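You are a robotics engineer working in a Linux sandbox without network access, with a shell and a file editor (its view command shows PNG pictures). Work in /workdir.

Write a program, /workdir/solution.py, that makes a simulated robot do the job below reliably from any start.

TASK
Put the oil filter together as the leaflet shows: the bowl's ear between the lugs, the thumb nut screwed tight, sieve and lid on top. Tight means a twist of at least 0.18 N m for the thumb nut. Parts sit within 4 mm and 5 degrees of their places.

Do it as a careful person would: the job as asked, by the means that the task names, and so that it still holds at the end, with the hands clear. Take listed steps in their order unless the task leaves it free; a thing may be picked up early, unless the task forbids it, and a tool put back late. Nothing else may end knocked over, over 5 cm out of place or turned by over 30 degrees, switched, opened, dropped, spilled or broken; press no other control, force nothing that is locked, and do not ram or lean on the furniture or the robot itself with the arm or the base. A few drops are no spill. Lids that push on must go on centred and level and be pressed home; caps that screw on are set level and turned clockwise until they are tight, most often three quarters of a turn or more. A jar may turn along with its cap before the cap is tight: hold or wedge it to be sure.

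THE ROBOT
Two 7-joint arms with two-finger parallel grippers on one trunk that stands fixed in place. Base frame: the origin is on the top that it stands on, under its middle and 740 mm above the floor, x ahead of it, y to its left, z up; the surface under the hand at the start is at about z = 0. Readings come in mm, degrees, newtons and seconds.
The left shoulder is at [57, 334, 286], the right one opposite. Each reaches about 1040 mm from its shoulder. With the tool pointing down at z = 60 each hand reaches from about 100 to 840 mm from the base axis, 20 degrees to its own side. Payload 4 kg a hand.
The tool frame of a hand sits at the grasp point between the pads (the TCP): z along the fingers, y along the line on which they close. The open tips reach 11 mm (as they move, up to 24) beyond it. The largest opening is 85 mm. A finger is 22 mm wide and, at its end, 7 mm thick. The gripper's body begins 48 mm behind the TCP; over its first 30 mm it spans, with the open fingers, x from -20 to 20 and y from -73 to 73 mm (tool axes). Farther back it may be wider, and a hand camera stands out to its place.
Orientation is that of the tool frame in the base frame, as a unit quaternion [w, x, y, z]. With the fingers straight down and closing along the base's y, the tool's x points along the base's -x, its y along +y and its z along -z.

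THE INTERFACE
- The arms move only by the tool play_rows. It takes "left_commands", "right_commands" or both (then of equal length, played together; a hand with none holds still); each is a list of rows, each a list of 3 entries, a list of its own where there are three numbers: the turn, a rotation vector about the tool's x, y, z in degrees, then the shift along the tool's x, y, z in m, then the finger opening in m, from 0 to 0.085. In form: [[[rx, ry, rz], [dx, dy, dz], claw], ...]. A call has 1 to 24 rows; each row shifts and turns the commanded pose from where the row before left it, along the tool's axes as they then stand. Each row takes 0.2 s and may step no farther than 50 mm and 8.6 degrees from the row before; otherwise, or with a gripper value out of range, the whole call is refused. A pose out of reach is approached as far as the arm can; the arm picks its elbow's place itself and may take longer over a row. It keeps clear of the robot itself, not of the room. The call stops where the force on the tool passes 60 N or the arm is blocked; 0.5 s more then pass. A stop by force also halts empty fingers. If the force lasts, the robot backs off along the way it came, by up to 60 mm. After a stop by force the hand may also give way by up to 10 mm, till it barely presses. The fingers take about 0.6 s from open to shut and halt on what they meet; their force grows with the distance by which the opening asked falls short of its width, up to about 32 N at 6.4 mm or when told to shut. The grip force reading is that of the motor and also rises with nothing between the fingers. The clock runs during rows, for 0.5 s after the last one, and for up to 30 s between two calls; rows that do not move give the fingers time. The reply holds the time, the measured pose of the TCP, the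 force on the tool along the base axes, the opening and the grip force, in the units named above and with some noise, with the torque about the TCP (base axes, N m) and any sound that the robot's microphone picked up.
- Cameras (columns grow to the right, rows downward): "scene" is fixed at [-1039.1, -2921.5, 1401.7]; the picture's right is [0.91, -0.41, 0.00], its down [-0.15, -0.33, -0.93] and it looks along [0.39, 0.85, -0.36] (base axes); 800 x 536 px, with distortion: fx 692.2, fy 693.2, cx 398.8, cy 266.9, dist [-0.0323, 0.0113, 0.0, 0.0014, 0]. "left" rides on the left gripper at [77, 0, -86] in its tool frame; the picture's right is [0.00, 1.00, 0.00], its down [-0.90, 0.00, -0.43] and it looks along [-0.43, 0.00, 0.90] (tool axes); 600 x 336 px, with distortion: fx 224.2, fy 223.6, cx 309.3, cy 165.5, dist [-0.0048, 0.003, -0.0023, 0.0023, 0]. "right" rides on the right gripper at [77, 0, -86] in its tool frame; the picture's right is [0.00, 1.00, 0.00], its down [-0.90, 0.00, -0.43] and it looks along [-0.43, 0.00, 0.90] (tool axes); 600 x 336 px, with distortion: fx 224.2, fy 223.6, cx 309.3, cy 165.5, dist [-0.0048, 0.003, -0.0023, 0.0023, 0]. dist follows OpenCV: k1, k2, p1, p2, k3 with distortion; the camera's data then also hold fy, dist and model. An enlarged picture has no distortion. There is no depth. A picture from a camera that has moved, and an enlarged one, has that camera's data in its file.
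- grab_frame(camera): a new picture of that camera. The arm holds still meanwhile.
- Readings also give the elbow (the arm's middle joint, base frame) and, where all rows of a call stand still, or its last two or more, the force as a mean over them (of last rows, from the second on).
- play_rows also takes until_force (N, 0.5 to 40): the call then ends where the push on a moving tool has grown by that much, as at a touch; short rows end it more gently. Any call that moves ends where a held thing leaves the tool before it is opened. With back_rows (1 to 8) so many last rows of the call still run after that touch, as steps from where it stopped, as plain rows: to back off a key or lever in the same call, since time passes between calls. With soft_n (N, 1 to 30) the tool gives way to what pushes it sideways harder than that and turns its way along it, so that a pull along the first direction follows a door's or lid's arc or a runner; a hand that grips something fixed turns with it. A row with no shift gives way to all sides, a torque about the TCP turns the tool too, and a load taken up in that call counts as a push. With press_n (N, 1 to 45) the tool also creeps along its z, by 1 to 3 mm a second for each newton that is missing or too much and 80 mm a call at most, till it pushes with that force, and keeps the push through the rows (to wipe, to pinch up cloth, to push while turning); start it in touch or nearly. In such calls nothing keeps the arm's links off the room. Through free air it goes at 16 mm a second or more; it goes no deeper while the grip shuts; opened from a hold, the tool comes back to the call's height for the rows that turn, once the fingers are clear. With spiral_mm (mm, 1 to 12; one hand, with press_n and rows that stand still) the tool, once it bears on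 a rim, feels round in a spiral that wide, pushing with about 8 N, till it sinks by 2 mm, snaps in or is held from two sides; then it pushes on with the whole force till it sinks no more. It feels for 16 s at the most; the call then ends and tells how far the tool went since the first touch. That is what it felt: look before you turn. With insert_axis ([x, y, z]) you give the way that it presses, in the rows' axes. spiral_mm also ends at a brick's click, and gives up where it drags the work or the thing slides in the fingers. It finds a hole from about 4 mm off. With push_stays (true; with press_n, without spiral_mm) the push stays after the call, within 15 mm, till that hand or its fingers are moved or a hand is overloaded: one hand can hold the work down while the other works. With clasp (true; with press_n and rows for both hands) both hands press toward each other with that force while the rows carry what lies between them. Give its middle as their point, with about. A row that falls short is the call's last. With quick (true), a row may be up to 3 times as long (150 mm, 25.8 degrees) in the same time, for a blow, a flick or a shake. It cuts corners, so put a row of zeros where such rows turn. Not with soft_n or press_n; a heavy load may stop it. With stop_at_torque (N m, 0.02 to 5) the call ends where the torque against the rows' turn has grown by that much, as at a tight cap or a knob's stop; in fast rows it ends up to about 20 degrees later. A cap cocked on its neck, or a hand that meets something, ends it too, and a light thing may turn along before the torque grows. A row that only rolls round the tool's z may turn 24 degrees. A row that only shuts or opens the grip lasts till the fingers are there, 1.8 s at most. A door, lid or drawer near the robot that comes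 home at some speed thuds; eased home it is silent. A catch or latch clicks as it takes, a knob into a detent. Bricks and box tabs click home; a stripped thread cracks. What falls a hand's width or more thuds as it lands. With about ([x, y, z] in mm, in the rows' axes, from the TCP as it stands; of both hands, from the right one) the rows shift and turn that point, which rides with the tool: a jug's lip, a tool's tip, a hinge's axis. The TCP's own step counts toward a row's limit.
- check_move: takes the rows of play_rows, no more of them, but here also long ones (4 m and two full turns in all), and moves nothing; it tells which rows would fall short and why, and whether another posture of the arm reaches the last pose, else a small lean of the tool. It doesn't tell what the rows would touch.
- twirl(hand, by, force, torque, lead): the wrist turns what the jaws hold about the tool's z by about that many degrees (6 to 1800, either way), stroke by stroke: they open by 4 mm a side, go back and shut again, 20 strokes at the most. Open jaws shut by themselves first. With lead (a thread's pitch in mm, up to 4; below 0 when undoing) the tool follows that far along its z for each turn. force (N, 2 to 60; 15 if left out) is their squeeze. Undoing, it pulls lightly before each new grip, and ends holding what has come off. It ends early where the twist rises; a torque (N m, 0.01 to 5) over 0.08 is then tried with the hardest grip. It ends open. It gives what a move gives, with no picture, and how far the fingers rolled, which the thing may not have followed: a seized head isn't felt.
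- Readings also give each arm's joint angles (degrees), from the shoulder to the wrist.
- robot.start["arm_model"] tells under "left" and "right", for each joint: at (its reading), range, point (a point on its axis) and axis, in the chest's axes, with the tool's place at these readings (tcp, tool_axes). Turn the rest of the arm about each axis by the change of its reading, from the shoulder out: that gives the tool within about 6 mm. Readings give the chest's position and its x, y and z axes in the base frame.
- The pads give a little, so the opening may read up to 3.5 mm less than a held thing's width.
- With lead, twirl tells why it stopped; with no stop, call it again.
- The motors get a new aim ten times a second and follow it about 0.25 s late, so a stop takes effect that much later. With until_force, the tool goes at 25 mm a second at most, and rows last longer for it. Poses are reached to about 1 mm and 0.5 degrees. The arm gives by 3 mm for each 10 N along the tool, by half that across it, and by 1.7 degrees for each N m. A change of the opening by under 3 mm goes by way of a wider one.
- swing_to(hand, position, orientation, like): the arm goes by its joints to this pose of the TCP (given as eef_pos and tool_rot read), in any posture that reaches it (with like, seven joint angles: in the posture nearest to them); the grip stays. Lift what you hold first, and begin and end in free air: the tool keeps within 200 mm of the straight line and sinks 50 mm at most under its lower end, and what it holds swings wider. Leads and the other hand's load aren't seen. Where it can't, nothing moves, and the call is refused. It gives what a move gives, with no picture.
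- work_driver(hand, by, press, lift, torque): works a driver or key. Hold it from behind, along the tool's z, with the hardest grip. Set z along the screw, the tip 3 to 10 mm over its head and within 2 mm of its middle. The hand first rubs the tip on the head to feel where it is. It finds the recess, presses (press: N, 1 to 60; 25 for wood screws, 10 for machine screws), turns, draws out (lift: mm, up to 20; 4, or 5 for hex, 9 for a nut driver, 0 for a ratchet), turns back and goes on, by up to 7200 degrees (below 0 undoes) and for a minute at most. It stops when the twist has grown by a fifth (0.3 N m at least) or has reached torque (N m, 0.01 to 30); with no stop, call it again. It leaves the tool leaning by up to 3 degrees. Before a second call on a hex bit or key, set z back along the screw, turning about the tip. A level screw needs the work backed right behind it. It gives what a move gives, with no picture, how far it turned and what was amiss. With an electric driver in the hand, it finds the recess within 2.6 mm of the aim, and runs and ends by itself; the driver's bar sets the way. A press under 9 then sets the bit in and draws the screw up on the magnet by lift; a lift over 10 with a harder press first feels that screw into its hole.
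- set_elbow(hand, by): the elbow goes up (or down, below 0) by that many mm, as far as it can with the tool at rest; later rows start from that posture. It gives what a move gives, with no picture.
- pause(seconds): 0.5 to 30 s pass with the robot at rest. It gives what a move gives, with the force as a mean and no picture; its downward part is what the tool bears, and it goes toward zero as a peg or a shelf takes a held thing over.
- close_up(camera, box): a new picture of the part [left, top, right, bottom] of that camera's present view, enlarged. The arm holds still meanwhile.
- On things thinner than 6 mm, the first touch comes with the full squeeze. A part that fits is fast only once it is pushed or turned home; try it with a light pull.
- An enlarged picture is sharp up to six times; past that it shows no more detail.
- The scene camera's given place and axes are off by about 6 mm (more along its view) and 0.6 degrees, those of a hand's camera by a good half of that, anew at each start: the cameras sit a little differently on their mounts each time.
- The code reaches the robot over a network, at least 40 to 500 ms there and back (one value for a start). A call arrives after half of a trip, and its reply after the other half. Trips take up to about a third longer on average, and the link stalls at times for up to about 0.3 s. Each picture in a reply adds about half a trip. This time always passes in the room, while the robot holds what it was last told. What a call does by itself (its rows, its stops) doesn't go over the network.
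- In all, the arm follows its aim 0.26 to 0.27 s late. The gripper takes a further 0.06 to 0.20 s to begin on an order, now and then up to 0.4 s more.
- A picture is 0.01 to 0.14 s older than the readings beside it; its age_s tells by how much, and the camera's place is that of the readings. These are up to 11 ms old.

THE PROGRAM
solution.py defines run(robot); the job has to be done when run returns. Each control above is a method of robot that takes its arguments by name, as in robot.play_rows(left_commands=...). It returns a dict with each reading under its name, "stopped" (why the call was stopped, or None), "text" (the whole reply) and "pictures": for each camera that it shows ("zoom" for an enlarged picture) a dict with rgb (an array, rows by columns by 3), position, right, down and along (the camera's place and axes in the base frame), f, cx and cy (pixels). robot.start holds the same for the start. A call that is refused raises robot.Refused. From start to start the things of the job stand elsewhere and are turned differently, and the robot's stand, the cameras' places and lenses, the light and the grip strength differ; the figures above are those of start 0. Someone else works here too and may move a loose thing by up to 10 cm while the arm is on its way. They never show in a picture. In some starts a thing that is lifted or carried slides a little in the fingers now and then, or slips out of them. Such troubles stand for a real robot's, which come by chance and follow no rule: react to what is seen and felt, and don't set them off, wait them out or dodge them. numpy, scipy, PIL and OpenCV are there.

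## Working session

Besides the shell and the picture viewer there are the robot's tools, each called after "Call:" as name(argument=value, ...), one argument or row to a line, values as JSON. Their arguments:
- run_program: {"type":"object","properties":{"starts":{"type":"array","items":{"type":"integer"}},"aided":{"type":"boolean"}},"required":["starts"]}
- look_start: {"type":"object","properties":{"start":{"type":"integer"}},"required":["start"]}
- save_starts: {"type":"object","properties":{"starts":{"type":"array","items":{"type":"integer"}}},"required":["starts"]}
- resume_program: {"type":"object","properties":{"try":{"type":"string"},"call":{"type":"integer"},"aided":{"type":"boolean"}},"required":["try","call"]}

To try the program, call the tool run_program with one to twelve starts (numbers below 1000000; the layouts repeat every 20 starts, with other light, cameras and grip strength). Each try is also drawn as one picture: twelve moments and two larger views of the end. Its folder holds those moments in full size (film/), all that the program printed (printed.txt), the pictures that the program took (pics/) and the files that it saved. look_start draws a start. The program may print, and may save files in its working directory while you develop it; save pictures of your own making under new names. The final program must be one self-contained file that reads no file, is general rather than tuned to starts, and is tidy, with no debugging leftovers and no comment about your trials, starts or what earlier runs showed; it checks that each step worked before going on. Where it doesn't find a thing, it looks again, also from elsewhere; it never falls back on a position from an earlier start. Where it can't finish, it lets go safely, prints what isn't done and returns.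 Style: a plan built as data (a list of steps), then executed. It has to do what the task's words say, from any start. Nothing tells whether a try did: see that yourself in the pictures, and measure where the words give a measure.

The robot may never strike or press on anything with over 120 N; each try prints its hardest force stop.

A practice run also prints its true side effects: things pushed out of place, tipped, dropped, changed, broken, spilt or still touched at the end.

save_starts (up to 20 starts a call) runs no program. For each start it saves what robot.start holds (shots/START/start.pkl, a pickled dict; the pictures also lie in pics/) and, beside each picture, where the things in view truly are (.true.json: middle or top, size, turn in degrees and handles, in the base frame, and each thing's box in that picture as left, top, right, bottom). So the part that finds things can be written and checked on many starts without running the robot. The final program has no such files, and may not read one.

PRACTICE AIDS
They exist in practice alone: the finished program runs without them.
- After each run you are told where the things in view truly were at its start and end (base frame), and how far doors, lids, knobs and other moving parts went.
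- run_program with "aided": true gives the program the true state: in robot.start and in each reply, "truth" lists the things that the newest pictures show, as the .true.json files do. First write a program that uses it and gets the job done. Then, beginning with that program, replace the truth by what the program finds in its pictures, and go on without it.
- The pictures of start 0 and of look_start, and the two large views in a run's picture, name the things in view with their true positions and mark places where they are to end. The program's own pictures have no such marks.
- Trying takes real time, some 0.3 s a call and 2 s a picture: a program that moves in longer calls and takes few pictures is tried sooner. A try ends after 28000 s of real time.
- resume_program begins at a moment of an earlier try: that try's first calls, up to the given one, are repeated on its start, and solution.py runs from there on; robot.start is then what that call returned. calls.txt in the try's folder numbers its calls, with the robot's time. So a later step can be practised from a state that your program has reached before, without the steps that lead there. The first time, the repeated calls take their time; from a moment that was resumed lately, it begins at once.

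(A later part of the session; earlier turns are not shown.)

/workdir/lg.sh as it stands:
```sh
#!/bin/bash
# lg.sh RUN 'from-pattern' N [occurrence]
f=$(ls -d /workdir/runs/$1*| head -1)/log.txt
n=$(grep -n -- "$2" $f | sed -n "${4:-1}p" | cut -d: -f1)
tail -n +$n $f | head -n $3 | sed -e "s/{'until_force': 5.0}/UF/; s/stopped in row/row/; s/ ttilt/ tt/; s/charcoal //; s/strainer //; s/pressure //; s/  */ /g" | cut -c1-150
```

Call:
run_program(
  starts=[120,121,122,123,124,125,126,127,128,129,130,131],
  aided=true,
)

```text
start 120: the program ran to its end; ended at 612 s after 253 calls; force stops 0; side effects: none; picture: runs/024_start120/film.png
truly, at the start (base frame, mm): oil pot middle [373.0, 264.0, 56.0], turned 169.0 degrees; strainer bowl middle [288.0, 480.0, 49.0], turned 31.0 degrees; felt disc middle [244.0, -224.0, 4.0], turned -48.0 degrees; charcoal cartridge middle [154.0, 59.0, 11.0], turned -141.0 degrees; pressure plate middle [467.0, 36.0, 15.0], turned 74.0 degrees; crumb sieve middle [442.0, 470.0, 21.0], turned -91.0 degrees; oil pot lid middle [345.0, 24.0, 27.0], turned -90.0 degrees; thumb nut middle [508.0, -118.0, 17.0], turned -70.0 degrees; beige prep board middle [365.0, -31.0, 7.0], turned -90.0 degrees; oil filter leaflet middle [630.0, 234.0, 133.0], turned -90.0 degrees; grey prep board middle [354.0, 472.0, 4.0], turned -91.0 degrees
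truly, at the end (base frame, mm): oil pot middle [373.0, 264.0, 56.0], turned 169.0 degrees; strainer bowl middle [370.0, 264.0, 85.0], turned 169.0 degrees; felt disc middle [384.0, 262.0, 52.0], turned 12.0 degrees; charcoal cartridge middle [332.0, 176.0, 11.0], turned -87.0 degrees; pressure plate middle [467.0, 36.0, 15.0], turned 74.0 degrees; crumb sieve middle [442.0, 470.0, 21.0], turned -91.0 degrees; oil pot lid middle [345.0, 24.0, 27.0], turned -90.0 degrees; thumb nut middle [508.0, -118.0, 17.0], turned -70.0 degrees; grey prep board middle [354.0, 472.0, 4.0], turned -91.0 degrees
[167] set the bowl in the pot, its ear between the lugs: the strainer bowl has left the fingers
[317] DROP charcoal cartridge 61 call 140
[317] put the cartridge on the stud: dropped on purpose
[438] put the cartridge on the stud: the charcoal cartridge has left the fingers
[484] put the cartridge on the stud: the fingers met something beside the charcoal cartridge
[573] put the cartridge on the stud: the charcoal cartridge is no longer where it was
[581] put the cartridge on the stud: the charcoal cartridge is no longer where it was
[588] put the cartridge on the stud: the charcoal cartridge is no longer where it was
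[596] put the cartridge on the stud: the charcoal cartridge is no longer where it was
[604] put the cartridge on the stud: the charcoal cartridge is no longer where it was
[612] Not done: put the cartridge on the stud; put the pressure plate on the stud; start the thumb nut on the stud; screw the thumb nut tight; set the sieve

start 121: the program ran to its end; ended at 433 s after 187 calls; force stops 0; side effects: none; picture: runs/024_start121/film.png
truly, at the start (base frame, mm): oil pot middle [374.0, 230.0, 56.0], turned 2.0 degrees; strainer bowl middle [279.0, 484.0, 49.0], turned 42.0 degrees; felt disc middle [188.0, -111.0, 9.0], turned -123.0 degrees; charcoal cartridge middle [434.0, -233.0, 11.0], turned -123.0 degrees; pressure plate middle [312.0, -219.0, 7.0], turned 85.0 degrees; crumb sieve middle [432.0, 504.0, 21.0], turned -80.0 degrees; oil pot lid middle [345.0, 24.0, 27.0], turned -90.0 degrees; thumb nut middle [514.0, -34.0, 17.0], turned -116.0 degrees; oil filter leaflet middle [630.0, 234.0, 133.0], turned -90.0 degrees; beige prep board middle [365.0, -31.0, 7.0], turned -90.0 degrees
truly, at the end (base frame, mm): oil pot middle [374.0, 230.0, 56.0], turned 2.0 degrees; strainer bowl middle [375.0, 231.0, 85.0], turned 2.0 degrees; felt disc middle [362.0, 230.0, 52.0], turned -61.0 degrees; charcoal cartridge middle [362.0, 230.0, 67.0], turned -30.0 degrees; pressure plate middle [312.0, -219.0, 7.0], turned 85.0 degrees; crumb sieve middle [432.0, 504.0, 21.0], turned -80.0 degrees; oil pot lid middle [345.0, 24.0, 27.0], turned -90.0 degrees; thumb nut middle [514.0, -34.0, 17.0], turned -116.0 degrees; oil filter leaflet middle [630.0, 234.0, 133.0], turned -90.0 degrees; beige prep board middle [365.0, -31.0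, 7.0], turned -90.0 degrees; grey prep board middle [345.0, 489.0, 4.0], turned -80.0 degrees
[290] DROP charcoal cartridge 19 call 131
[290] put the cartridge on the stud: dropped on purpose
[432] RECOVERED charcoal cartridge

start 122: the program ran to its end; ended at 987 s after 355 calls; force stops 0; side effects: none; picture: runs/024_start122/film.png
truly, at the start (base frame, mm): oil pot middle [252.0, 265.0, 56.0], turned -169.0 degrees; strainer bowl middle [272.0, 524.0, 49.0], turned 26.0 degrees; felt disc middle [193.0, 8.0, 10.0], turned 47.0 degrees; charcoal cartridge middle [256.0, -150.0, 19.0], turned 116.0 degrees; pressure plate middle [602.0, -122.0, 7.0], turned -154.0 degrees; crumb sieve middle [425.0, 501.0, 21.0], turned -96.0 degrees; oil pot lid middle [345.0, 24.0, 27.0], turned -90.0 degrees; thumb nut middle [501.0, -22.0, 17.0], turned 152.0 degrees; beige prep board middle [365.0, -31.0, 7.0], turned -90.0 degrees; oil filter leaflet middle [630.0, 234.0, 133.0], turned -90.0 degrees; grey prep board middle [338.0, 510.0, 4.0], turned -96.0 degrees
truly, at the end (base frame, mm): oil pot middle [252.0, 265.0, 56.0], turned -169.0 degrees; strainer bowl middle [172.0, 646.0, 44.0], turned 23.0 degrees; felt disc middle [193.0, 8.0, 10.0], turned 47.0 degrees; charcoal cartridge middle [256.0, -150.0, 19.0], turned 116.0 degrees; pressure plate middle [602.0, -122.0, 7.0], turned -154.0 degrees; crumb sieve middle [425.0, 501.0, 21.0], turned -96.0 degrees; oil pot lid middle [345.0, 24.0, 27.0], turned -90.0 degrees; thumb nut middle [501.0, -22.0, 17.0], turned 152.0 degrees; grey prep board middle [338.0, 510.0, 4.0], turned -96.0 degrees
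[213] set the bowl in the pot, its ear between the lugs: the strainer bowl has left the fingers
[261] set the bowl in the pot, its ear between the lugs: the strainer bowl has left the fingers
[370] set the bowl in the pot, its ear between the lugs: can't find the strainer bowl
[477] set the bowl in the pot, its ear between the lugs: can't find the strainer bowl
[598] set the bowl in the pot, its ear between the lugs: can't find the strainer bowl
[726] set the bowl in the pot, its ear between the lugs: can't find the strainer bowl
[850] set the bowl in the pot, its ear between the lugs: can't find the strainer bowl
[981] set the bowl in the pot, its ear between the lugs: can't find the strainer bowl
[987] Not done: set the bowl in the pot, its ear between the lugs; put the felt disc on the stud; put the cartridge on the stud; put the pressure plate on t

start 123: the program ran to its end; ended at 821 s after 265 calls; force stops 0; side effects: none; picture: runs/024_start123/film.png
truly, at the start (base frame, mm): oil pot middle [401.0, 135.0, 56.0], turned -131.0 degrees; strainer bowl middle [253.0, 415.0, 49.0], turned 96.0 degrees; felt disc middle [233.0, -236.0, 12.0], turned -48.0 degrees; charcoal cartridge middle [478.0, -312.0, 11.0], turned -134.0 degrees; pressure plate middle [446.0, -179.0, 15.0], turned -177.0 degrees; crumb sieve middle [430.0, 398.0, 21.0], turned -94.0 degrees; oil pot lid middle [345.0, -76.0, 27.0], turned -90.0 degrees; thumb nut middle [516.0, -156.0, 17.0], turned 162.0 degrees; oil filter leaflet middle [633.0, 147.0, 133.0], turned -90.0 degrees; beige prep board middle [365.0, -131.0, 7.0], turned -90.0 degrees; grey prep board middle [342.0, 405.0, 4.0], turned -94.0 degrees
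truly, at the end (base frame, mm): oil pot middle [401.0, 135.0, 56.0], turned -131.0 degrees; strainer bowl middle [399.0, 132.0, 85.0], turned -131.0 degrees; felt disc middle [408.0, 142.0, 52.0], turned -4.0 degrees; charcoal cartridge middle [408.0, 142.0, 67.0], turned -86.0 degrees; pressure plate middle [410.0, 112.0, 91.0], turned -134.0 degrees; crumb sieve middle [430.0, 398.0, 21.0], turned -94.0 degrees; oil pot lid middle [345.0, -76.0, 27.0], turned -90.0 degrees; thumb nut middle [516.0, -156.0, 17.0], turned 162.0 degrees; grey prep board middle [342.0, 405.0, 4.0], turned -94.0 degrees
[208] set the bowl in the pot, its ear between the lugs: the strainer bowl met something on its way down
[453] DROP pressure plate 32 call 191
[453] put the pressure plate on the stud: dropped on purpose
[476] put the pressure plate on the stud: no hand can get at the pressure plate as it lies
[527] put the pressure plate on the stud: no hand can get at the pressure plate as it lies
[578] put the pressure plate on the stud: no hand can get at the pressure plate as it lies
[629] put the pressure plate on the stud: no hand can get at the pressure plate as it lies
[680] put the pressure plate on the stud: no hand can get at the pressure plate as it lies
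[731] put the pressure plate on the stud: no hand can get at the pressure plate as it lies
[782] put the pressure plate on the stud: no hand can get at the pressure plate as it lies
[821] Not done: put the pressure plate on the stud; start the thumb nut on the stud; screw the thumb nut tight; set the sieve on the bowl; put the lid on; t

start 124: the program ran to its end; ended at 822 s after 268 calls; force stops 0; side effects: none; picture: runs/024_start124/film.png
truly, at the start (base frame, mm): oil pot middle [332.0, 263.0, 56.0], turned -173.0 degrees; strainer bowl middle [289.0, 539.0, 49.0], turned 26.0 degrees; felt disc middle [228.0, 97.0, 12.0], turned -88.0 degrees; charcoal cartridge middle [270.0, -246.0, 11.0], turned 84.0 degrees; pressure plate middle [485.0, -185.0, 11.0], turned 24.0 degrees; crumb sieve middle [442.0, 515.0, 21.0], turned -96.0 degrees; oil pot lid middle [345.0, 24.0, 27.0], turned -90.0 degrees; thumb nut middle [490.0, -51.0, 17.0], turned 33.0 degrees; oil filter leaflet middle [630.0, 234.0, 133.0], turned -90.0 degrees; beige prep board middle [365.0, -31.0, 7.0], turned -90.0 degrees; grey prep board middle [354.0, 524.0, 4.0], turned -96.0 degrees
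truly, at the end (base frame, mm): oil pot middle [332.0, 263.0, 56.0], turned -173.0 degrees; strainer bowl middle [329.0, 264.0, 85.0], turned -173.0 degrees; felt disc middle [342.0, 265.0, 52.0], turned -53.0 degrees; charcoal cartridge middle [64.0, 60.0, 26.0], turned -73.0 degrees; pressure plate middle [343.0, 265.0, 62.0], turned 58.0 degrees; crumb sieve middle [442.0, 515.0, 21.0], turned -96.0 degrees; oil pot lid middle [345.0, 24.0, 27.0], turned -90.0 degrees; thumb nut middle [361.0, 253.0, 79.0], turned -134.0 degrees; grey prep board middle [354.0, 524.0, 4.0], turned -96.0 degrees
[286] put the cartridge on the stud: the right hand was held up: it fell short
[451] DROP thumb nut 26 call 192
[451] start the thumb nut on the stud: dropped on purpose
[476] start the thumb nut on the stud: no hand can get at the thumb nut as it lies
[526] start the thumb nut on the stud: no hand can get at the thumb nut as it lies
[576] start the thumb nut on the stud: no hand can get at the thumb nut as it lies
[626] start the thumb nut on the stud: no hand can get at the thumb nut as it lies
[676] start the thumb nut on the stud: no hand can get at the thumb nut as it lies
[737] start the thumb nut on the stud: no hand can get at the thumb nut as it lies
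[787] start the thumb nut on the stud: no hand can get at the thumb nut as it lies
[822] Not done: start the thumb nut on the stud; screw the thumb nut tight; set the sieve on the bowl; put the lid on; take the hands clear

start 125: the program ran to its end; ended at 1020 s after 334 calls; force stops 0; side effects: none; picture: runs/024_start125/film.png
truly, at the start (base frame, mm): oil pot middle [345.0, 184.0, 56.0], turned -103.0 degrees; strainer bowl middle [225.0, 430.0, 49.0], turned 34.0 degrees; felt disc middle [418.0, -49.0, 12.0], turned 2.0 degrees; charcoal cartridge middle [551.0, -95.0, 11.0], turned 1.0 degrees; pressure plate middle [377.0, -270.0, 7.0], turned -178.0 degrees; crumb sieve middle [379.0, 427.0, 21.0], turned -88.0 degrees; oil pot lid middle [295.0, -26.0, 27.0], turned -90.0 degrees; thumb nut middle [447.0, -161.0, 17.0], turned -90.0 degrees; oil filter leaflet middle [580.0, 184.0, 133.0], turned -90.0 degrees; beige prep board middle [315.0, -81.0, 7.0], turned -90.0 degrees; grey prep board middle [291.0, 425.0, 4.0], turned -88.0 degrees
truly, at the end (base frame, mm): oil pot middle [345.0, 184.0, 56.0], turned -103.0 degrees; strainer bowl middle [344.0, 182.0, 85.0], turned -103.0 degrees; charcoal cartridge middle [347.0, 196.0, 67.0], turned 32.0 degrees; pressure plate middle [426.0, 121.0, 7.0], turned -177.0 degrees; crumb sieve middle [379.0, 427.0, 21.0], turned -88.0 degrees; oil pot lid middle [295.0, -26.0, 27.0], turned -90.0 degrees; thumb nut middle [447.0, -161.0, 17.0], turned -90.0 degrees; grey prep board middle [291.0, 425.0, 4.0], turned -88.0 degrees
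[389] DROP pressure plate 72 call 170
[389] put the pressure plate on the stud: dropped on purpose
[521] put the pressure plate on the stud: the fingers met something beside the pressure plate
[650] put the pressure plate on the stud: the fingers met something beside the pressure plate
[766] put the pressure plate on the stud: the fingers met something beside the pressure plate
[905] put the pressure plate on the stud: the pressure plate is no longer where it was
[940] put the pressure plate on the stud: the pressure plate is no longer where it was
[974] put the pressure plate on the stud: the pressure plate is no longer where it was
[1008] put the pressure plate on the stud: the pressure plate is no longer where it was
[1020] Not done: put the pressure plate on the stud; start the thumb nut on the stud; screw the thumb nut tight; set the sieve on the bowl; put the lid on; t

start 126: the program ran to its end; ended at 550 s after 222 calls; force stops 0; side effects: none; picture: runs/024_start126/film.png
truly, at the start (base frame, mm): oil pot middle [256.0, 260.0, 56.0], turned 178.0 degrees; strainer bowl middle [278.0, 533.0, 49.0], turned 28.0 degrees; felt disc middle [469.0, -231.0, 4.0], turned 46.0 degrees; charcoal cartridge middle [124.0, 1.0, 11.0], turned -18.0 degrees; pressure plate middle [371.0, -171.0, 12.0], turned -140.0 degrees; crumb sieve middle [431.0, 515.0, 21.0], turned -94.0 degrees; oil pot lid middle [326.0, 22.0, 27.0], turned -62.0 degrees; thumb nut middle [501.0, -48.0, 17.0], turned 26.0 degrees; beige prep board middle [365.0, -31.0, 7.0], turned -90.0 degrees; oil filter leaflet middle [630.0, 234.0, 133.0], turned -90.0 degrees
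truly, at the end (base frame, mm): oil pot middle [256.0, 260.0, 56.0], turned 178.0 degrees; strainer bowl middle [254.0, 259.0, 85.0], turned 177.0 degrees; felt disc middle [267.0, 258.0, 52.0], turned 118.0 degrees; charcoal cartridge middle [268.0, 260.0, 67.0], turned 71.0 degrees; pressure plate middle [371.0, -171.0, 12.0], turned -140.0 degrees; crumb sieve middle [431.0, 515.0, 21.0], turned -94.0 degrees; oil pot lid middle [326.0, 22.0, 27.0], turned -62.0 degrees; thumb nut middle [501.0, -48.0, 17.0], turned 26.0 degrees; grey prep board middle [344.0, 522.0, 4.0], turned -94.0 degrees; beige prep board middle [365.0, -31.0, 7.0], turned -90.0 degrees; oil filter leaflet middle [630.0, 234.0, 133.0], turned -90.0 degrees
[179] set the bowl in the pot, its ear between the lugs: the fingers missed the strainer bowl
[396] DROP charcoal cartridge 65 call 166
[396] put the cartridge on the stud: dropped on purpose
[550] RECOVERED charcoal cartridge

start 127: the program ran to its end; ended at 572 s after 239 calls; force stops 0; side effects: none; picture: runs/024_start127/film.png
truly, at the start (base frame, mm): oil pot middle [370.0, 136.0, 56.0], turned -163.0 degrees; strainer bowl middle [238.0, 357.0, 49.0], turned -156.0 degrees; felt disc middle [224.0, -171.0, 12.0], turned 113.0 degrees; charcoal cartridge middle [627.0, -235.0, 11.0], turned 97.0 degrees; pressure plate middle [397.0, -176.0, 15.0], turned -178.0 degrees; crumb sieve middle [428.0, 370.0, 21.0], turned -96.0 degrees; oil pot lid middle [345.0, -76.0, 27.0], turned -90.0 degrees; thumb nut middle [504.0, -226.0, 17.0], turned 31.0 degrees; oil filter leaflet middle [630.0, 134.0, 133.0], turned -90.0 degrees; beige prep board middle [365.0, -131.0, 7.0], turned -90.0 degrees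; grey prep board middle [341.0, 380.0, 4.0], turned -96.0 degrees
truly, at the end (base frame, mm): oil pot middle [372.0, 133.0, 56.0], turned -166.0 degrees; strainer bowl middle [371.0, 133.0, 85.0], turned -167.0 degrees; charcoal cartridge middle [384.0, 135.0, 67.0], turned 83.0 degrees; pressure plate middle [384.0, 135.0, 84.0], turned -141.0 degrees; crumb sieve middle [428.0, 370.0, 21.0], turned -96.0 degrees; oil pot lid middle [345.0, -76.0, 27.0], turned -90.0 degrees; thumb nut middle [384.0, 136.0, 107.0], turned 105.0 degrees; oil filter leaflet middle [630.0, 134.0, 133.0], turned -90.0 degrees; grey prep board middle [341.0, 380.0, 4.0], turned -96.0 degrees; beige prep board middle [365.0, -131.0, 7.0], turned -90.0 degrees
[251] put the cartridge on the stud: the charcoal cartridge is no longer where it was
[401] DROP thumb nut 18 call 180
[401] start the thumb nut on the stud: dropped on purpose
[572] RECOVERED thumb nut

start 128: the program crashed; ended at 330 s after 122 calls; force stops 0; side effects: oilpot felt is still touched; picture: runs/024_start128/film.png
truly, at the start (base frame, mm): oil pot middle [227.0, 238.0, 56.0], turned -4.0 degrees; strainer bowl middle [173.0, 462.0, 49.0], turned 172.0 degrees; charcoal cartridge middle [301.0, -89.0, 19.0], turned -52.0 degrees; pressure plate middle [312.0, -233.0, 7.0], turned -34.0 degrees; crumb sieve middle [342.0, 515.0, 21.0], turned -87.0 degrees; oil pot lid middle [245.0, 24.0, 27.0], turned -90.0 degrees; thumb nut middle [406.0, -92.0, 17.0], turned -104.0 degrees; oil filter leaflet middle [530.0, 234.0, 133.0], turned -90.0 degrees; grey prep board middle [254.0, 512.0, 4.0], turned -87.0 degrees; beige prep board middle [265.0, -31.0, 7.0], turned -90.0 degrees
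truly, at the end (base frame, mm): oil pot middle [227.0, 238.0, 56.0], turned -4.0 degrees; strainer bowl middle [229.0, 237.0, 85.0], turned -4.0 degrees; felt disc middle [205.0, 234.0, 109.0], turned 71.0 degrees; charcoal cartridge middle [301.0, -89.0, 19.0], turned -52.0 degrees; pressure plate middle [312.0, -233.0, 7.0], turned -34.0 degrees; crumb sieve middle [342.0, 515.0, 21.0], turned -87.0 degrees; oil pot lid middle [245.0, 24.0, 27.0], turned -90.0 degrees; thumb nut middle [406.0, -92.0, 17.0], turned -104.0 degrees; party platter middle [135.0, 234.0, -145.0], turned -90.0 degrees; beige prep board middle [265.0, -31.0, 7.0], turned -90.0 degrees; grey prep board middle [254.0, 512.0, 4.0], turned -87.0 degrees; oil filter leaflet middle [530.0, 234.0, 133.0], turned -90.0 degrees; plum dip cup middle [25.0, 11.0, -136.0], turned -90.0 degrees; table cooker middle [137.0, 234.0, -265.0], turned -90.0 degrees; golden nugget middle [-15.0, 470.0, -141.0], turned -85.0 degrees; pink prep board middle [130.0, -81.0, -150.0], turned -90.0 degrees
  [ 20.08, -20.08,   7.6 ,   0.71,   0.71,   0.  ,   0.  ,   0.  ,   0.  ],
       [ 22.2 , -17.71,   7.6 ,   0.62,   0.78,   0.  ,   0.  ,   0.  ,   0.  ],
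       [ 24.05, -15.11,   7.6 ,   0.53,   0.85,   0.  ,   0.  ,   0.  ,   0.  ],
       [ 25.59, -12.32,   7.6 ,   0.43,   0.9 ,   0.  ,   0.  ,   0.  ,   0.  ],
       [ 26.81,  -9.38,   7.6 ,   0.33,   0.94,   0.  ,   0.  ,   0.  ,   0.  ],
       [ 27.69,  -6.32,   7.6 ,   0.22,   0.97,   0.  ,   0.  ,   0.  ,   0.  ],
       [ 28.22,  -3.18,   7.6 ,   0.11,   0.99,   0.  ,   0.  ,   0.  ,   0.  ]]), array([[ 5.25,  0.  ,  8.2 ,  0.  ,  1.  ,  0.  ,  0.  ,  0.  ,  0.  ],
       [ 5.07,  1.36,  8.2 , -0.26,  0.97,  0.  ,  0.  ,  0.  ,  0.  ],
       [ 4.55,  2.62,  8.2 , -0.5 ,  0.87,  0.  ,  0.  ,  0.  ,  0.  ],
       [ 3.71,  3.71,  8.2 , -0.71,  0.71,  0.  ,  0.  ,  0.  ,  0.  ],
       [ 2.63,  4.55,  8.2 , -0.87,  0.5 ,  0.  ,  0.  ,  0.  ,  0.  ],
       [ 1.36,  5.07,  8.2 , -0.97,  0.26,  0.  ,  0.  ,  0.  ,  0.  ],
       [ 0.  ,  5.25,  8.2 , -1.  ,  0.  ,  0.  ,  0.  ,  0.  ,  0.  ],
       [-1.36,  5.07,  8.2 , -0.97, -0.26,  0.  ,  0.  ,  0.  ,  0.  ],
       [-2.62,  4.55,  8.2 , -0.87, -0.5 ,  0.  ,  0.  ,  0.  ,  0.  ],
       [-3.71,  3.71,  8.2 , -0.71, -0.71,  0.  ,  0.  ,  0.  ,  0.  ],
       [-4.55,  2.63,  8.2 , -0.5 , -0.87,  0.  ,  0.  ,  0.  ,  0.  ],
       [-5.07,  1.36,  8.2 , -0.26, -0.97,  0.  ,  0.  ,  0.  ,  0.  ],
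       [-5.25,  0.  ,  8.2 , -0.  , -1.  ,  0.  ,  0.  ,  0.  ,  0.  ],
       [-5.07, -1.36,  8.2 ,  0.26, -0.97,  0.  ,  0.  ,  0.  ,  0.  ],
       [-4.55, -2.62,  8.2 ,  0.5 , -0.87,  0.  ,  0.  ,  0.  ,  0.  ],
       [-3.71, -3.71,  8.2 ,  0.71, -0.71,  0.  ,  0.  ,  0.  ,  0.  ],
       [-2.63, -4.55,  8.2 ,  0.87, -0.5 ,  0.  ,  0.  ,  0.  ,  0.  ],
       [-1.36, -5.07,  8.2 ,  0.97, -0.26,  0.  ,  0.  ,  0.  ,  0.  ],
       [-0.  , -5.25,  8.2 ,  1.  , -0.  ,  0.  ,  0.  ,  0.  ,  0.  ],
       [ 1.36, -5.07,  8.2 ,  0.97,  0.26,  0.  ,  0.  ,  0.  ,  0.  ],
       [ 2.62, -4.55,  8.2 ,  0.87,  0.5 ,  0.  ,  0.  ,  0.  ,  0.  ],
       [ 3.71, -3.71,  8.2 ,  0.71,  0.71,  0.  ,  0.  ,  0.  ,  0.  ],
       [ 4.55, -2.63,  8.2 ,  0.5 ,  0.87,  0.  ,  0.  ,  0.  ,  0.  ],
       [ 5.07, -1.36,  8.2 ,  0.26,  0.97,  0.  ,  0.  ,  0.  ,  0.  ]])), face=(23, 8), paint=Paint(shade=(0.7, 9), redness=(-6, 6), grain=(0, 0.08)), period=0.0, marker=None, horns=(), grip_width=56, grip_z=1.5, grip_radius=0.0, tubes=(), drums=((28.4, 0, 8),), busy=(0, 0.19))

start 129: the program ran to its end; ended at 570 s after 221 calls; force stops 0; side effects: none; picture: runs/024_start129/film.png
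truly, at the start (base frame, mm): oil pot middle [254.0, 234.0, 56.0], turned -96.0 degrees; strainer bowl middle [196.0, 495.0, 49.0], turned 32.0 degrees; felt disc middle [119.0, -128.0, 12.0], turned -167.0 degrees; charcoal cartridge middle [484.0, -68.0, 11.0], turned 6.0 degrees; pressure plate middle [104.0, 81.0, 15.0], turned -6.0 degrees; crumb sieve middle [351.0, 488.0, 21.0], turned -90.0 degrees; oil pot lid middle [238.0, 28.0, 27.0], turned -91.0 degrees; thumb nut middle [369.0, -55.0, 17.0], turned 54.0 degrees; oil filter leaflet middle [530.0, 234.0, 133.0], turned -90.0 degrees; grey prep board middle [263.0, 488.0, 4.0], turned -90.0 degrees; beige prep board middle [257.0, -28.0, 7.0], turned -91.0 degrees
truly, at the end (base frame, mm): oil pot middle [255.0, 234.0, 56.0], turned -97.0 degrees; strainer bowl middle [254.0, 233.0, 85.0], turned -96.0 degrees; felt disc middle [256.0, 247.0, 52.0], turned -176.0 degrees; charcoal cartridge middle [254.0, 245.0, 67.0], turned 42.0 degrees; pressure plate middle [255.0, 245.0, 84.0], turned -63.0 degrees; crumb sieve middle [351.0, 488.0, 21.0], turned -90.0 degrees; oil pot lid middle [238.0, 28.0, 27.0], turned -91.0 degrees; thumb nut middle [369.0, -55.0, 17.0], turned 54.0 degrees; oil filter leaflet middle [530.0, 234.0, 133.0], turned -90.0 degrees; grey prep board middle [263.0, 488.0, 4.0], turned -90.0 degrees; beige prep board middle [257.0, -28.0, 7.0], turned -91.0 degrees
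[380] DROP pressure plate 8 call 164
[380] put the pressure plate on the stud: dropped on purpose
[569] RECOVERED pressure plate

start 130: the program ran to its end; ended at 1260 s after 499 calls; force stops 0; side effects: oilpot bowl on the floor; oilpot felt on the floor; oilpot charcoal on the floor; picture: runs/024_start130/film.png
truly, at the start (base frame, mm): oil pot middle [301.0, 238.0, 56.0], turned 116.0 degrees; strainer bowl middle [299.0, 530.0, 49.0], turned -89.0 degrees; felt disc middle [66.0, -108.0, 4.0], turned 98.0 degrees; charcoal cartridge middle [640.0, -174.0, 11.0], turned -117.0 degrees; pressure plate middle [229.0, 58.0, 15.0], turned -175.0 degrees; crumb sieve middle [445.0, 521.0, 21.0], turned -92.0 degrees; oil pot lid middle [345.0, 24.0, 27.0], turned -90.0 degrees; thumb nut middle [496.0, -52.0, 17.0], turned 88.0 degrees; oil filter leaflet middle [630.0, 234.0, 133.0], turned -90.0 degrees; grey prep board middle [357.0, 524.0, 4.0], turned -92.0 degrees; beige prep board middle [365.0, -31.0, 7.0], turned -90.0 degrees
truly, at the end (base frame, mm): oil pot middle [303.0, 239.0, 56.0], turned 116.0 degrees; strainer bowl middle [205.0, -733.0, -698.0], turned -16.0 degrees; pressure plate middle [229.0, 58.0, 15.0], turned -175.0 degrees; crumb sieve middle [445.0, 521.0, 21.0], turned -92.0 degrees; oil pot lid middle [345.0, 24.0, 27.0], turned -90.0 degrees; thumb nut middle [496.0, -52.0, 17.0], turned 88.0 degrees; grey prep board middle [357.0, 524.0, 4.0], turned -92.0 degrees
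[176] set the bowl in the pot, its ear between the lugs: the strainer bowl has left the fingers
[309] put the felt disc on the stud: the strainer bowl is no longer where it was
[422] put the cartridge on the stud: the charcoal cartridge has left the fingers
[649] put the cartridge on the stud: can't find the strainer bowl
[744] put the cartridge on the stud: can't find the strainer bowl
[846] put the cartridge on the stud: can't find the strainer bowl
[950] put the cartridge on the stud: can't find the strainer bowl
[1051] put the cartridge on the stud: can't find the strainer bowl
[1153] put the cartridge on the stud: can't find the strainer bowl
[1255] put the cartridge on the stud: can't find the strainer bowl
[1260] Not done: put the cartridge on the stud; put the pressure plate on the stud; start the thumb nut on the stud; screw the thumb nut tight; set the sieve

start 131: the program ran to its end; ended at 2710 s after 834 calls; force stops 0; side effects: none; picture: runs/024_start131/film.png
truly, at the start (base frame, mm): oil pot middle [172.0, 156.0, 56.0], turned 178.0 degrees; strainer bowl middle [262.0, 360.0, 49.0], turned 94.0 degrees; felt disc middle [198.0, -228.0, 10.0], turned 162.0 degrees; charcoal cartridge middle [329.0, 90.0, 11.0], turned 0.0 degrees; pressure plate middle [231.0, -117.0, 15.0], turned 170.0 degrees; crumb sieve middle [435.0, 372.0, 21.0], turned -86.0 degrees; oil pot lid middle [345.0, -76.0, 27.0], turned -90.0 degrees; thumb nut middle [497.0, -211.0, 17.0], turned -90.0 degrees; oil filter leaflet middle [630.0, 134.0, 133.0], turned -90.0 degrees; beige prep board middle [365.0, -131.0, 7.0], turned -90.0 degrees; grey prep board middle [348.0, 366.0, 4.0], turned -86.0 degrees
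truly, at the end (base frame, mm): oil pot middle [172.0, 156.0, 56.0], turned 178.0 degrees; strainer bowl middle [171.0, 156.0, 85.0], turned 179.0 degrees; felt disc middle [184.0, 157.0, 52.0], turned 161.0 degrees; charcoal cartridge middle [185.0, 156.0, 67.0], turned -12.0 degrees; pressure plate middle [184.0, 157.0, 84.0], turned -160.0 degrees; crumb sieve middle [435.0, 372.0, 21.0], turned -86.0 degrees; oil pot lid middle [345.0, -76.0, 27.0], turned -90.0 degrees; thumb nut middle [331.0, 90.0, 9.0], turned -75.0 degrees
[457] DROP thumb nut 14 call 183
[457] start the thumb nut on the stud: dropped on purpose
[770] start the thumb nut on the stud: the thumb nut won't stand upright
[1085] start the thumb nut on the stud: the thumb nut won't stand upright
[1402] start the thumb nut on the stud: the thumb nut won't stand upright
[1753] start the thumb nut on the stud: the thumb nut won't stand upright
[2098] start the thumb nut on the stud: the thumb nut won't stand upright
[2388] start the thumb nut on the stud: the thumb nut won't stand upright
[2696] start the thumb nut on the stud: the thumb nut won't stand upright
[2710] Not done: start the thumb nut on the stud; screw the thumb nut tight; set the sieve on the bowl; put the lid on; take the hands clear
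```

```bash
cd /workdir && ./lg.sh 024_start130 'pick charcoal' 110 | grep -v "miss\|spin bowl\|close_up"
```

```text
pick cartridge
hover cartridge
 #173 l play 17 t=395.3 [230.6 601.6 379.8] roll 2 lean 0.1 w 85.2 F [ 0.5 0.4 -0.2] T [-0.01 0.02 -0.02] J [ 3 -1 62 94 1 87 -2] dE 4 
study cartridge
 #174 r play 22 t=400.5 [ 593. -188.1 154.1] roll -0 lean 15.1 w 85.3 F [-0.6 0.2 0.4] T [ 0.02 -0.02 -0.03] J [ 42 36 43 97 -37 45 31] dE 113 
 fit cartridge [ 640.54 -173.87 -1.63] tilt 2.4 spin 0.01 sup 0.94 seen 1.00 err [ 0.6 -0.3 -1.6] tt 0 tyaw -117.0
 fit cartridge [ 640.62 -174.67 -1.73] tilt 0.0 spin -0.00 sup 0.93 seen 1.00 err [ 0.6 -0.7 -1.7] tt 0 tyaw -117.0
plan_grasp cartridge 
 -> right [ 640.62 -174.67 27.44] roll 60 lean 0 0.4s
 #176 r set_ 0 {'hand': 'right', 'by': 300} t=403.5 [ 592.8 -188. 154.7] roll -0 lean 15.0 w 85.3 F [0.1 0.3 0. ] T [0.01 0. 0.01] J [ 31 33 25 96 -22
 text ['right hand out of reach, approached as far as the arm can: row 1']
 #177 r play 14 t=406.9 [ 640.7 -174.4 85.4] roll 60 lean 0.1 w 85.3 F [-0.2 -0.7 0.1] T [-0.01 -0.01 -0.03] J [19 51 8 69 -7 61 65] dE 18 
 fit cartridge [ 640.69 -175.18 -1.53] tilt 1.7 spin -0.01 sup 0.90 seen 1.01 err [ 0.5 -1.5 -1.5] tt 0 tyaw -117.0
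 fit cartridge [ 640.56 -175.36 -1.47] tilt 0.0 spin -0.00 sup 0.89 seen 1.00 err [ 0.6 -1.4 -1.5] tt 0 tyaw -117.0
 #179 r play 1 t=409.5 [ 640.5 -174.9 85.5] roll 60 lean 0.1 w 65.8 F [-0.2 -0.3 0.3] T [-0.03 0.01 0.02] J [19 51 8 69 -7 60 65] dE 19 
 #180 r play 1 t=410.4 [ 640.9 -174.9 51.7] roll 60 lean 0.1 w 66.4 F [0.4 0.7 1.3] T [0.02 0.01 0.01] J [19 54 8 70 -8 57 65] dE 21 
 #181 r play 12 UF t=413.4 [ 640.8 -174.6 26.9] roll 60 lean 0.3 w 65.8 F [-0.6 -0.5 0.3] T [ 0.01 -0.02 -0.02] J [19 56 8 70 -8 55 65] dE 18 
 #182 r play 1 t=415.0 [ 641. -174.5 27.1] roll 60 lean 0.3 w 54.3 F [-0.7 0.3 1. ] T [0. 0.02 0.03] J [19 56 8 70 -8 55 65] dE 16 
 #183 r play 2 t=416.1 [ 640.5 -174.2 46.4] roll 60 lean 0.3 w 54.3 F [ 0.2 -0.8 -0.9] T [-0.02 -0.01 0.02] J [20 54 9 70 -9 57 65] dE 19 
 fit cartridge [ 640.25 -175.04 18.14] tilt 0.4 spin 0.01 sup 0.80 seen 0.82 err [ 0.2 -2.1 -0.9] tt 0 tyaw -116.0
place cartridge
sight_base cartridge 
 #185 r play 23 t=421.7 [370.6 150.6 181.4] roll 65 lean 0.5 w 0.1 F [-2.3 2.4 -0.5] T [-0.17 -0.28 0. ] J [56 42 -2 69 2 70 64] dE 7 STOP row 20 (rig
 text ["right joints allow a turn about the tool's z of: [270.0, -140.0]", 'heard: thud', 'row 20 (right hand): the held thing left the tool; the comm
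>>> put the cartridge on the stud: the cartridge has left the fingers
let_go
 #186 r play 1 t=422.8 [373.4 147.7 180.8] roll 65 lean 0.6 w 8.2 F [ 0.2 -0.7 -0.5] T [ 0.01 -0.02 0.01] J [56 42 -2 69 2 70 64] dE 12 
 #187 r play 1 t=423.6 [373.4 147.8 181.1] roll 65 lean 0.6 w 8.2 F [-0.6 -0.5 0.1] T [ 0.04 -0.01 -0.02] J [56 42 -2 69 2 70 64] dE 12 
recover cartridge
study bowl
 #188 r play 1 t=425.1 [373.4 147.8 181. ] roll 65 lean 0.6 w 85.0 F [1. 0.2 0.5] T [ 0.03 0.02 -0.01] J [56 42 -2 69 2 70 64] dE 12 
 #189 r play 8 t=427.4 [336. 186.9 298.3] roll 64 lean 14.8 w 85.0 F [0.8 0.2 0.2] T [ 0. 0.02 -0.01] J [ 50 36 -10 60 -8 79 70] dE 27 
 fit bowl [306.73 227.61 42.75] tilt 1.3 spin 117.50 sup 0.64 seen 1.00 err [-0.4 -0.3 -1.3] tt 0 tyaw 117.0
 fit bowl [306.6 226.28 43.6 ] tilt 0.0 spin 117.50 sup 0.65 seen 1.00 err [-0.5 -0.7 -0.4] tt 0 tyaw 117.0
examine cartridge 
 #191 r play 24 t=435.3 [311.4 234.8 238.7] roll -100 lean 1.7 w 85.0 F [-0.5 0.1 0.7] T [ 0.01 -0.01 0.01] J [ 77 47 29 51 -22 86 -88] dE 55 
 #192 r play 4 t=436.8 [296. 241. 227.7] roll -121 lean 0.3 w 85.0 F [ 0.2 0.5 -0.1] T [-0.01 -0.01 0. ] J [ 80 48 33 51 -24 86 -109] dE 65 
 #194 r play 13 t=440.4 [292.6 219.4 227.7] roll -46 lean 0.2 w 85.0 F [0. 0.3 0. ] T [ 0.03 -0.01 0.02] J [ 75 44 18 57 -13 81 -38] dE 35 
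 #196 r play 14 t=444.3 [311.9 210.7 226.4] roll 46 lean 0.3 w 85.0 F [-0.4 -0.7 0.5] T [0.01 0. 0.03] J [64 43 -1 58 1 79 45] dE 6 
 anyfit cartridge 3 None true ([442.0, 61.0, 19.0], 0) 54s
sits cartridge
study bowl
 #198 r play 4 t=461.4 [310.8 213.4 267. ] roll 46 lean 0.4 w 85.0 F [ 0.7 -0.8 -0.5] T [-0.01 -0.02 -0.01] J [65 43 -1 50 1 87 45] dE 10 
 fit bowl [307.09 226.58 43.08] tilt 0.4 spin 116.91 sup 0.67 seen 1.00 err [-0. -0.6 -0.9] tt 0 tyaw 117.0
 fit bowl [307.17 226.13 42.86] tilt 0.0 spin 116.91 sup 0.66 seen 1.00 err [ 0. -0.8 -1.1] tt 0 tyaw 117.0
study bowl
 #200 r play 19 t=468.0 [293.4 227.7 265.2] roll -76 lean 0.3 w 85.0 F [-0.2 -1.3 -0.9] T [ 0.01 0.02 -0.01] J [ 76 44 23 50 -16 88 -68] dE 41 
 fit bowl [307.03 226.1 43.32] tilt 0.5 spin 117.02 sup 0.74 seen 1.00 err [-0. -0.5 -0.7] tt 0 tyaw 117.0
 fit bowl [307.07 226.64 43.19] tilt 0.0 spin 117.02 sup 0.74 seen 1.00 err [-0.1 -0.3 -0.8] tt 0 tyaw 117.0
study bowl
 #202 r play 23 t=475.2 [318.9 218.5 267.9] roll 76 lean 0.1 w 85.0 F [-0.4 -0.7 0.2] T [ 0.02 0.05 -0.02] J [62 44 -8 48 6 88 74] dE 20 
 fit bowl [306.27 226.13 43.33] tilt 0.8 spin 117.36 sup 0.67 seen 0.99 err [-0.3 -0.9 -0.7] tt 0 tyaw 117.0
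 fit bowl [307.31 225.89 42.81] tilt 0.0 spin 117.36 sup 0.64 seen 1.00 err [ 0.2 -1.1 -1.2] tt 0 tyaw 117.0
 -> sits False
search 
 #204 r play 24 t=482.9 [321.4 151.7 281.2] roll -65 lean 15.2 w 85.0 F [-0.2 -1.1 -0.3] T [ 0.02 0.02 -0.01] J [ 87 32 31 74 -2 71 -64] dE 63 
 #205 r grab_frame
examine cartridge 
 #206 r play 14 t=486.9 [440.4 76.7 153.9] roll -121 lean 0.4 w 85.0 F [0. 0. 0.7] T [-0.03 -0.02 -0.01] J [ 68 45 39 76 -28 69 -101] dE 103 
 #208 r set_ 0 {'hand': 'right', 'by': 300} t=488.7 [439.4 77.2 154.8] roll -121 lean 0.4 w 85.0 F [-0.5 0.1 0.7] T [ 0.02 -0.02 -0.01] J [ 59 42 22 7
 text ['right hand out of reach, approached as far as the arm can: row 1']
 #209 r play 13 t=492.0 [426.5 61.6 154.3] roll -46 lean 0.2 w 85.0 F [0. 0.5 0.3] T [-0.01 0. -0.01] J [ 48 38 2 80 -2 61 -45] dE 3 
 #211 r play 15 t=496.1 [444.8 43.2 156.3] roll 47 lean 0.2 w 85.0 F [ 0.9 -0.5 0.2] T [-0.01 0.01 0.07] J [ 32 40 -20 80 15 63 36] dE 62 
 anyfit cartridge 3 [442.5 59.9 18.9] tilt 1 true ([442.0, 61.0, 19.0], 0) 13s
 -> recover False
pick cartridge
hover cartridge
study cartridge
 #213 r play 5 t=508.0 [443. 10.2 164.3] roll 49 lean 15.2 w 85.0 F [-0.3 0. -0.7] T [ 0. 0. -0.02] J [ 15 33 -29 96 5 44 48] dE 80 
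 fit cartridge [443.41 60. 6.34] tilt 2.6 spin 3.13 sup 0.95 seen 1.00 err [ 0.9 -1.1 -1.7] tt 0 tyaw -63.0
plan_grasp cartridge 
 -> right [442.14 59.63 35.48] roll -31 lean 3 0.4s
 #215 r play 16 t=512.8 [442.6 59.8 92.6] roll -31 lean 2.5 w 85.0 F [-0.1 0.6 -0.3] T [-0.03 0.07 0.01] J [ 46 43 0 85 1 50 -32] dE 6 
```

View /workdir/runs/024_start130/film.png

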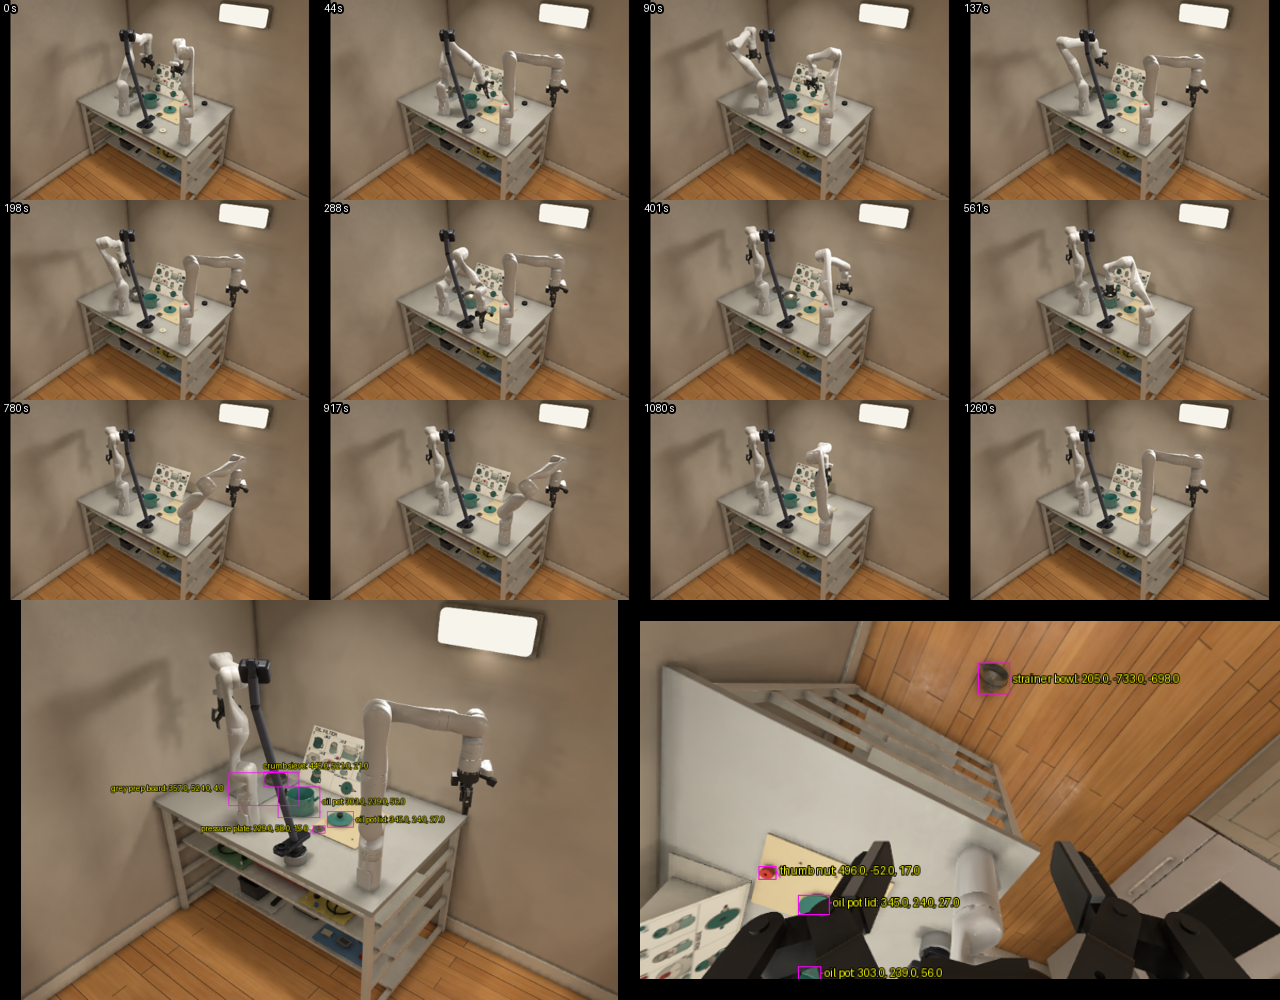

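```bash
cd /workdir && ./lg.sh 024_start130 'place charcoal' 90 2 | grep -v "miss\|spin bowl\|close_up"
```

```text
place cartridge
sight_base cartridge 
 #223 r play 13 t=526.7 [308.9 226.7 174.3] roll -25 lean 1.0 w 53.5 F [-0.7 0.4 -0.2] T [-0.03 0.01 0. ] J [ 63 48 -7 57 5 76 -27] dE 22 
 fit cartridge [308.32 226.24 146.89] tilt 0.8 spin 41.38 sup 0.81 seen 0.78 err [-0.7 -1.6 -1.1] tt 1 tyaw -36.0
 fit bowl [306.61 226.33 43.28] tilt 0.2 spin 116.69 sup 0.83 seen 0.57 err [-0.6 -0.8 -0.7] tt 0 tyaw 117.0
 fit bowl [306.45 226.06 43.28] tilt 0.0 spin 116.69 sup 0.82 seen 0.57 err [-0.7 -0.9 -0.7] tt 0 tyaw 117.0
line_up cartridge 
 #226 r play 1 t=531.3 [306.7 226.1 174.5] roll -23 lean 0.3 w 53.5 F [ 0.8 0.7 -0.3] T [-0.01 0. -0.04] J [ 63 48 -7 59 5 74 -26] dE 21 
 #227 r play 8 UF t=533.5 [306.3 225.6 135.5] roll -23 lean 0.4 w 53.5 F [-1. 1.1 -0.3] T [ 0.02 -0.02 -0.01] J [ 63 49 -7 62 6 69 -26] dE 26 
 fit bowl [307.24 226.43 43.29] tilt 0.4 spin 117.88 sup 0.78 seen 0.61 err [-0.1 -0.8 -0.7] tt 0 tyaw 117.0
 fit bowl [306.8 225.92 43.26] tilt 0.0 spin 117.88 sup 0.73 seen 0.60 err [-0.3 -1.1 -0.7] tt 0 tyaw 117.0
 fit cartridge [306.36 225.55 108.27] tilt 0.7 spin 43.18 sup 0.87 seen 0.78 err [-0.5 -1.4 -1.7] tt 1 tyaw -34.0
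 #230 r play 1 t=538.1 [307.4 226.5 135.9] roll -23 lean 0.3 w 53.5 F [ 0.2 -0.2 0.1] T [-0.01 -0.04 0.02] J [ 63 49 -7 63 6 68 -26] dE 23 
insert cartridge 
 #231 r play 21 UF t=542.4 [306.9 227. 113.9] roll -23 lean 0.7 w 53.5 F [ 0.4 -1. -1.2] T [-0.04 0.01 -0.01] J [ 63 50 -7 65 6 64 -27] dE 21 STOP row
 #232 r play 3 {'press_n': 8, 'spiral_mm': 3.5} t=560.6 [307.2 227.8 97.5] roll -25 lean 0.7 w 53.5 F [-0.1 -0.5 8.1] T [-0.31 0.03 -0.04] J [ 63 51 -
 text ["right joints allow a turn about the tool's z of: [180.0, -230.0]", 'the right tool went since the first touch: [-0.1, 1.1, -0.8]']
 #233 r play 1 t=561.5 [307.6 227.5 98.8] roll -25 lean 0.7 w 53.5 F [ 0.8 -0.2 -1.9] T [ 0.11 -0.17 0.05] J [ 63 51 -6 66 6 63 -29] dE 25 
 -> insert True
 #234 r play 1 t=567.1 [307.7 227.2 99.7] roll -25 lean 0.7 w 53.5 F [ 0.2 -0.1 -2.5] T [0.03 0.02 0.02] J [ 63 51 -6 66 6 63 -29] dE 23 
 #235 r play 3 t=568.4 [307.2 226.9 144.7] roll -25 lean 0.7 w 53.5 F [-0.3 -0.3 -2.4] T [0.02 0.01 0.03] J [ 63 48 -6 63 6 68 -28] dE 22 
sits cartridge
study bowl
 #236 r play 1 t=574.1 [307.2 226.8 144.8] roll -25 lean 0.6 w 53.5 F [-0.2 0.4 -2.9] T [-0.02 -0.02 -0.01] J [ 63 48 -6 63 6 68 -28] dE 22 
 #237 r play 6 t=576.0 [296.1 218. 267.8] roll -31 lean 0.2 w 53.5 F [ 0.4 -0.4 -3.1] T [-0.02 0.01 0. ] J [ 64 43 -6 51 4 87 -33] dE 16 
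 fit bowl [318.53 233.23 29.88] tilt 5.4 spin 117.98 sup 0.26 seen 0.98 err [ 19.2 13.9 -184.3] tt 1 tyaw 110.0
search 
 #239 r play 9 t=579.5 [258.3 220.1 319.3] roll -64 lean 15.2 w 53.5 F [ 0.1 0.2 -2.7] T [-0.02 0.02 0. ] J [ 80 35 5 58 12 83 -71] dE 5 
 #240 r grab_frame
 #241 r play 22 t=585.7 [335.6 188.3 319.9] roll 64 lean 15.1 w 53.5 F [-0.4 0.4 -1.7] T [-0.02 0.01 0.04] J [ 41 38 -30 56 5 83 61] dE 67 
 #242 r grab_frame
 fit bowl [375.91 122.13 57.07] tilt 3.7 spin -0.01 sup 0.16 seen 0.87 err [ 45. -68.5 -211. ] tt 14 tyaw -159.0
 #244 r play 24 t=593.3 [ 400.7 -130.9 338.8] roll -30 lean 25.0 w 53.5 F [-0.5 0.2 -1.6] T [ 0.03 -0.01 -0.02] J [ 38 -2 -5 108 20 57 -52] dE 4 
 #245 r grab_frame
 fit bowl [ 354.26 -120.14 40.65] tilt 4.8 spin -0.08 sup 0.14 seen 0.86 err [ -53.3 8.4 -247.5] tt 24 tyaw 75.0
 #247 r play 6 t=597.1 [ 319.6 -129.3 346.7] roll -38 lean 0.3 w 53.5 F [-0.4 -0.4 -2.6] T [-0.04 0. -0.01] J [ 35 3 -2 96 0 81 -38] dE 4 
 #248 r grab_frame
 #249 r play 20 t=603.0 [ 230.4 -600.4 380.5] roll -2 lean 0.2 w 53.5 F [-0.3 -0.4 -1.4] T [0. 0.03 0.01] J [-4 -1 54 94 0 87 -2] dE 5 
 #250 l play 14 t=606.5 [400.2 380.4 338.2] roll -9 lean 25.0 w 85.2 F [ 0.1 -0.1 -0.6] T [-0.01 0. 0.01] J [ 23 -15 27 117 6 51 3] dE 66 
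 #251 l grab_frame
 #252 l play 6 t=609.0 [319.9 378.9 348.7] roll -10 lean 0.3 w 85.2 F [ 0.5 0.2 -0.6] T [0.03 0.03 0.03] J [ 24 -9 30 106 4 82 4] dE 38 
 #253 l grab_frame
 #254 l play 11 t=612.8 [229.8 601.3 380.3] roll 2 lean 0.2 w 85.2 F [ 0. -0.6 0.3] T [-0.01 0.03 0.01] J [-1 -1 57 94 1 87 -2] dE 8 
 #255 r play 24 t=618.3 [292.3 -5.8 322. ] roll -52 lean 20.9 w 53.5 F [-1. 0.9 -1.4] T [-0.04 0.01 0.01] J [ 40 9 -34 100 27 69 -80] dE 36 
 #256 r play 5 t=620.0 [303.1 100. 307.8] roll -61 lean 25.0 w 53.5 F [-1.2 0.1 -2.5] T [0. 0.04 0.05] J [ 54 24 -32 86 38 74 -94] dE 66 
 #257 r grab_frame
 #258 r play 17 t=624.9 [ 529.5 -251.1 289.1] roll -10 lean 25.0 w 53.5 F [ 0.6 1. -1.9] T [-0.01 0.04 0. ] J [ 0 9 -16 106 13 42 -23] dE 20 
 #259 r grab_frame
 #260 r play 10 t=628.4 [ 345.8 -329.6 288.1] roll 0 lean 10.1 w 53.5 F [-0.1 0.6 -2.5] T [0. 0. 0.02] J [-10 -9 -9 119 -2 60 2] dE 7 
 #261 r grab_frame
 fit bowl [ 264.62 -331.23 52.51] tilt 1.5 spin 0.00 sup 0.19 seen 0.79 err [ -83.9 -2.1 -182.5] tt 9 tyaw 75.0
 fit bowl [ 398.38 -540.99 43.61] tilt 1.5 spin 0.01 sup 0.15 seen 1.01 err [ 50. -211.3 -191.4] tt 9 tyaw 75.0
 #264 r play 13 t=634.9 [ 228.6 -599. 379.8] roll -2 lean 0.4 w 53.5 F [-0.3 0.5 -2.4] T [0.01 0.02 0.04] J [-35 0 23 93 0 87 -2] dE 4 
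 #265 l play 24 t=640.4 [213.2 99.4 306.6] roll 57 lean 9.9 w 85.2 F [0.4 0.5 0.6] T [-0.01 0.03 0.02] J [ 41 -7 -22 113 7 69 -65] dE 17 thud
 text ["left joints allow a turn about the tool's z of: [240.0, -110.0]", 'heard: thud']
 #266 l grab_frame
 #267 l play 22 t=646.5 [489.9 560.5 308. ] roll -28 lean 25.3 w 85.2 F [-0.5 0. 0.4] T [-0.02 -0.01 0.03] J [ 7 16 58 101 -38 59 65] dE 81 
 #268 l grab_frame
```

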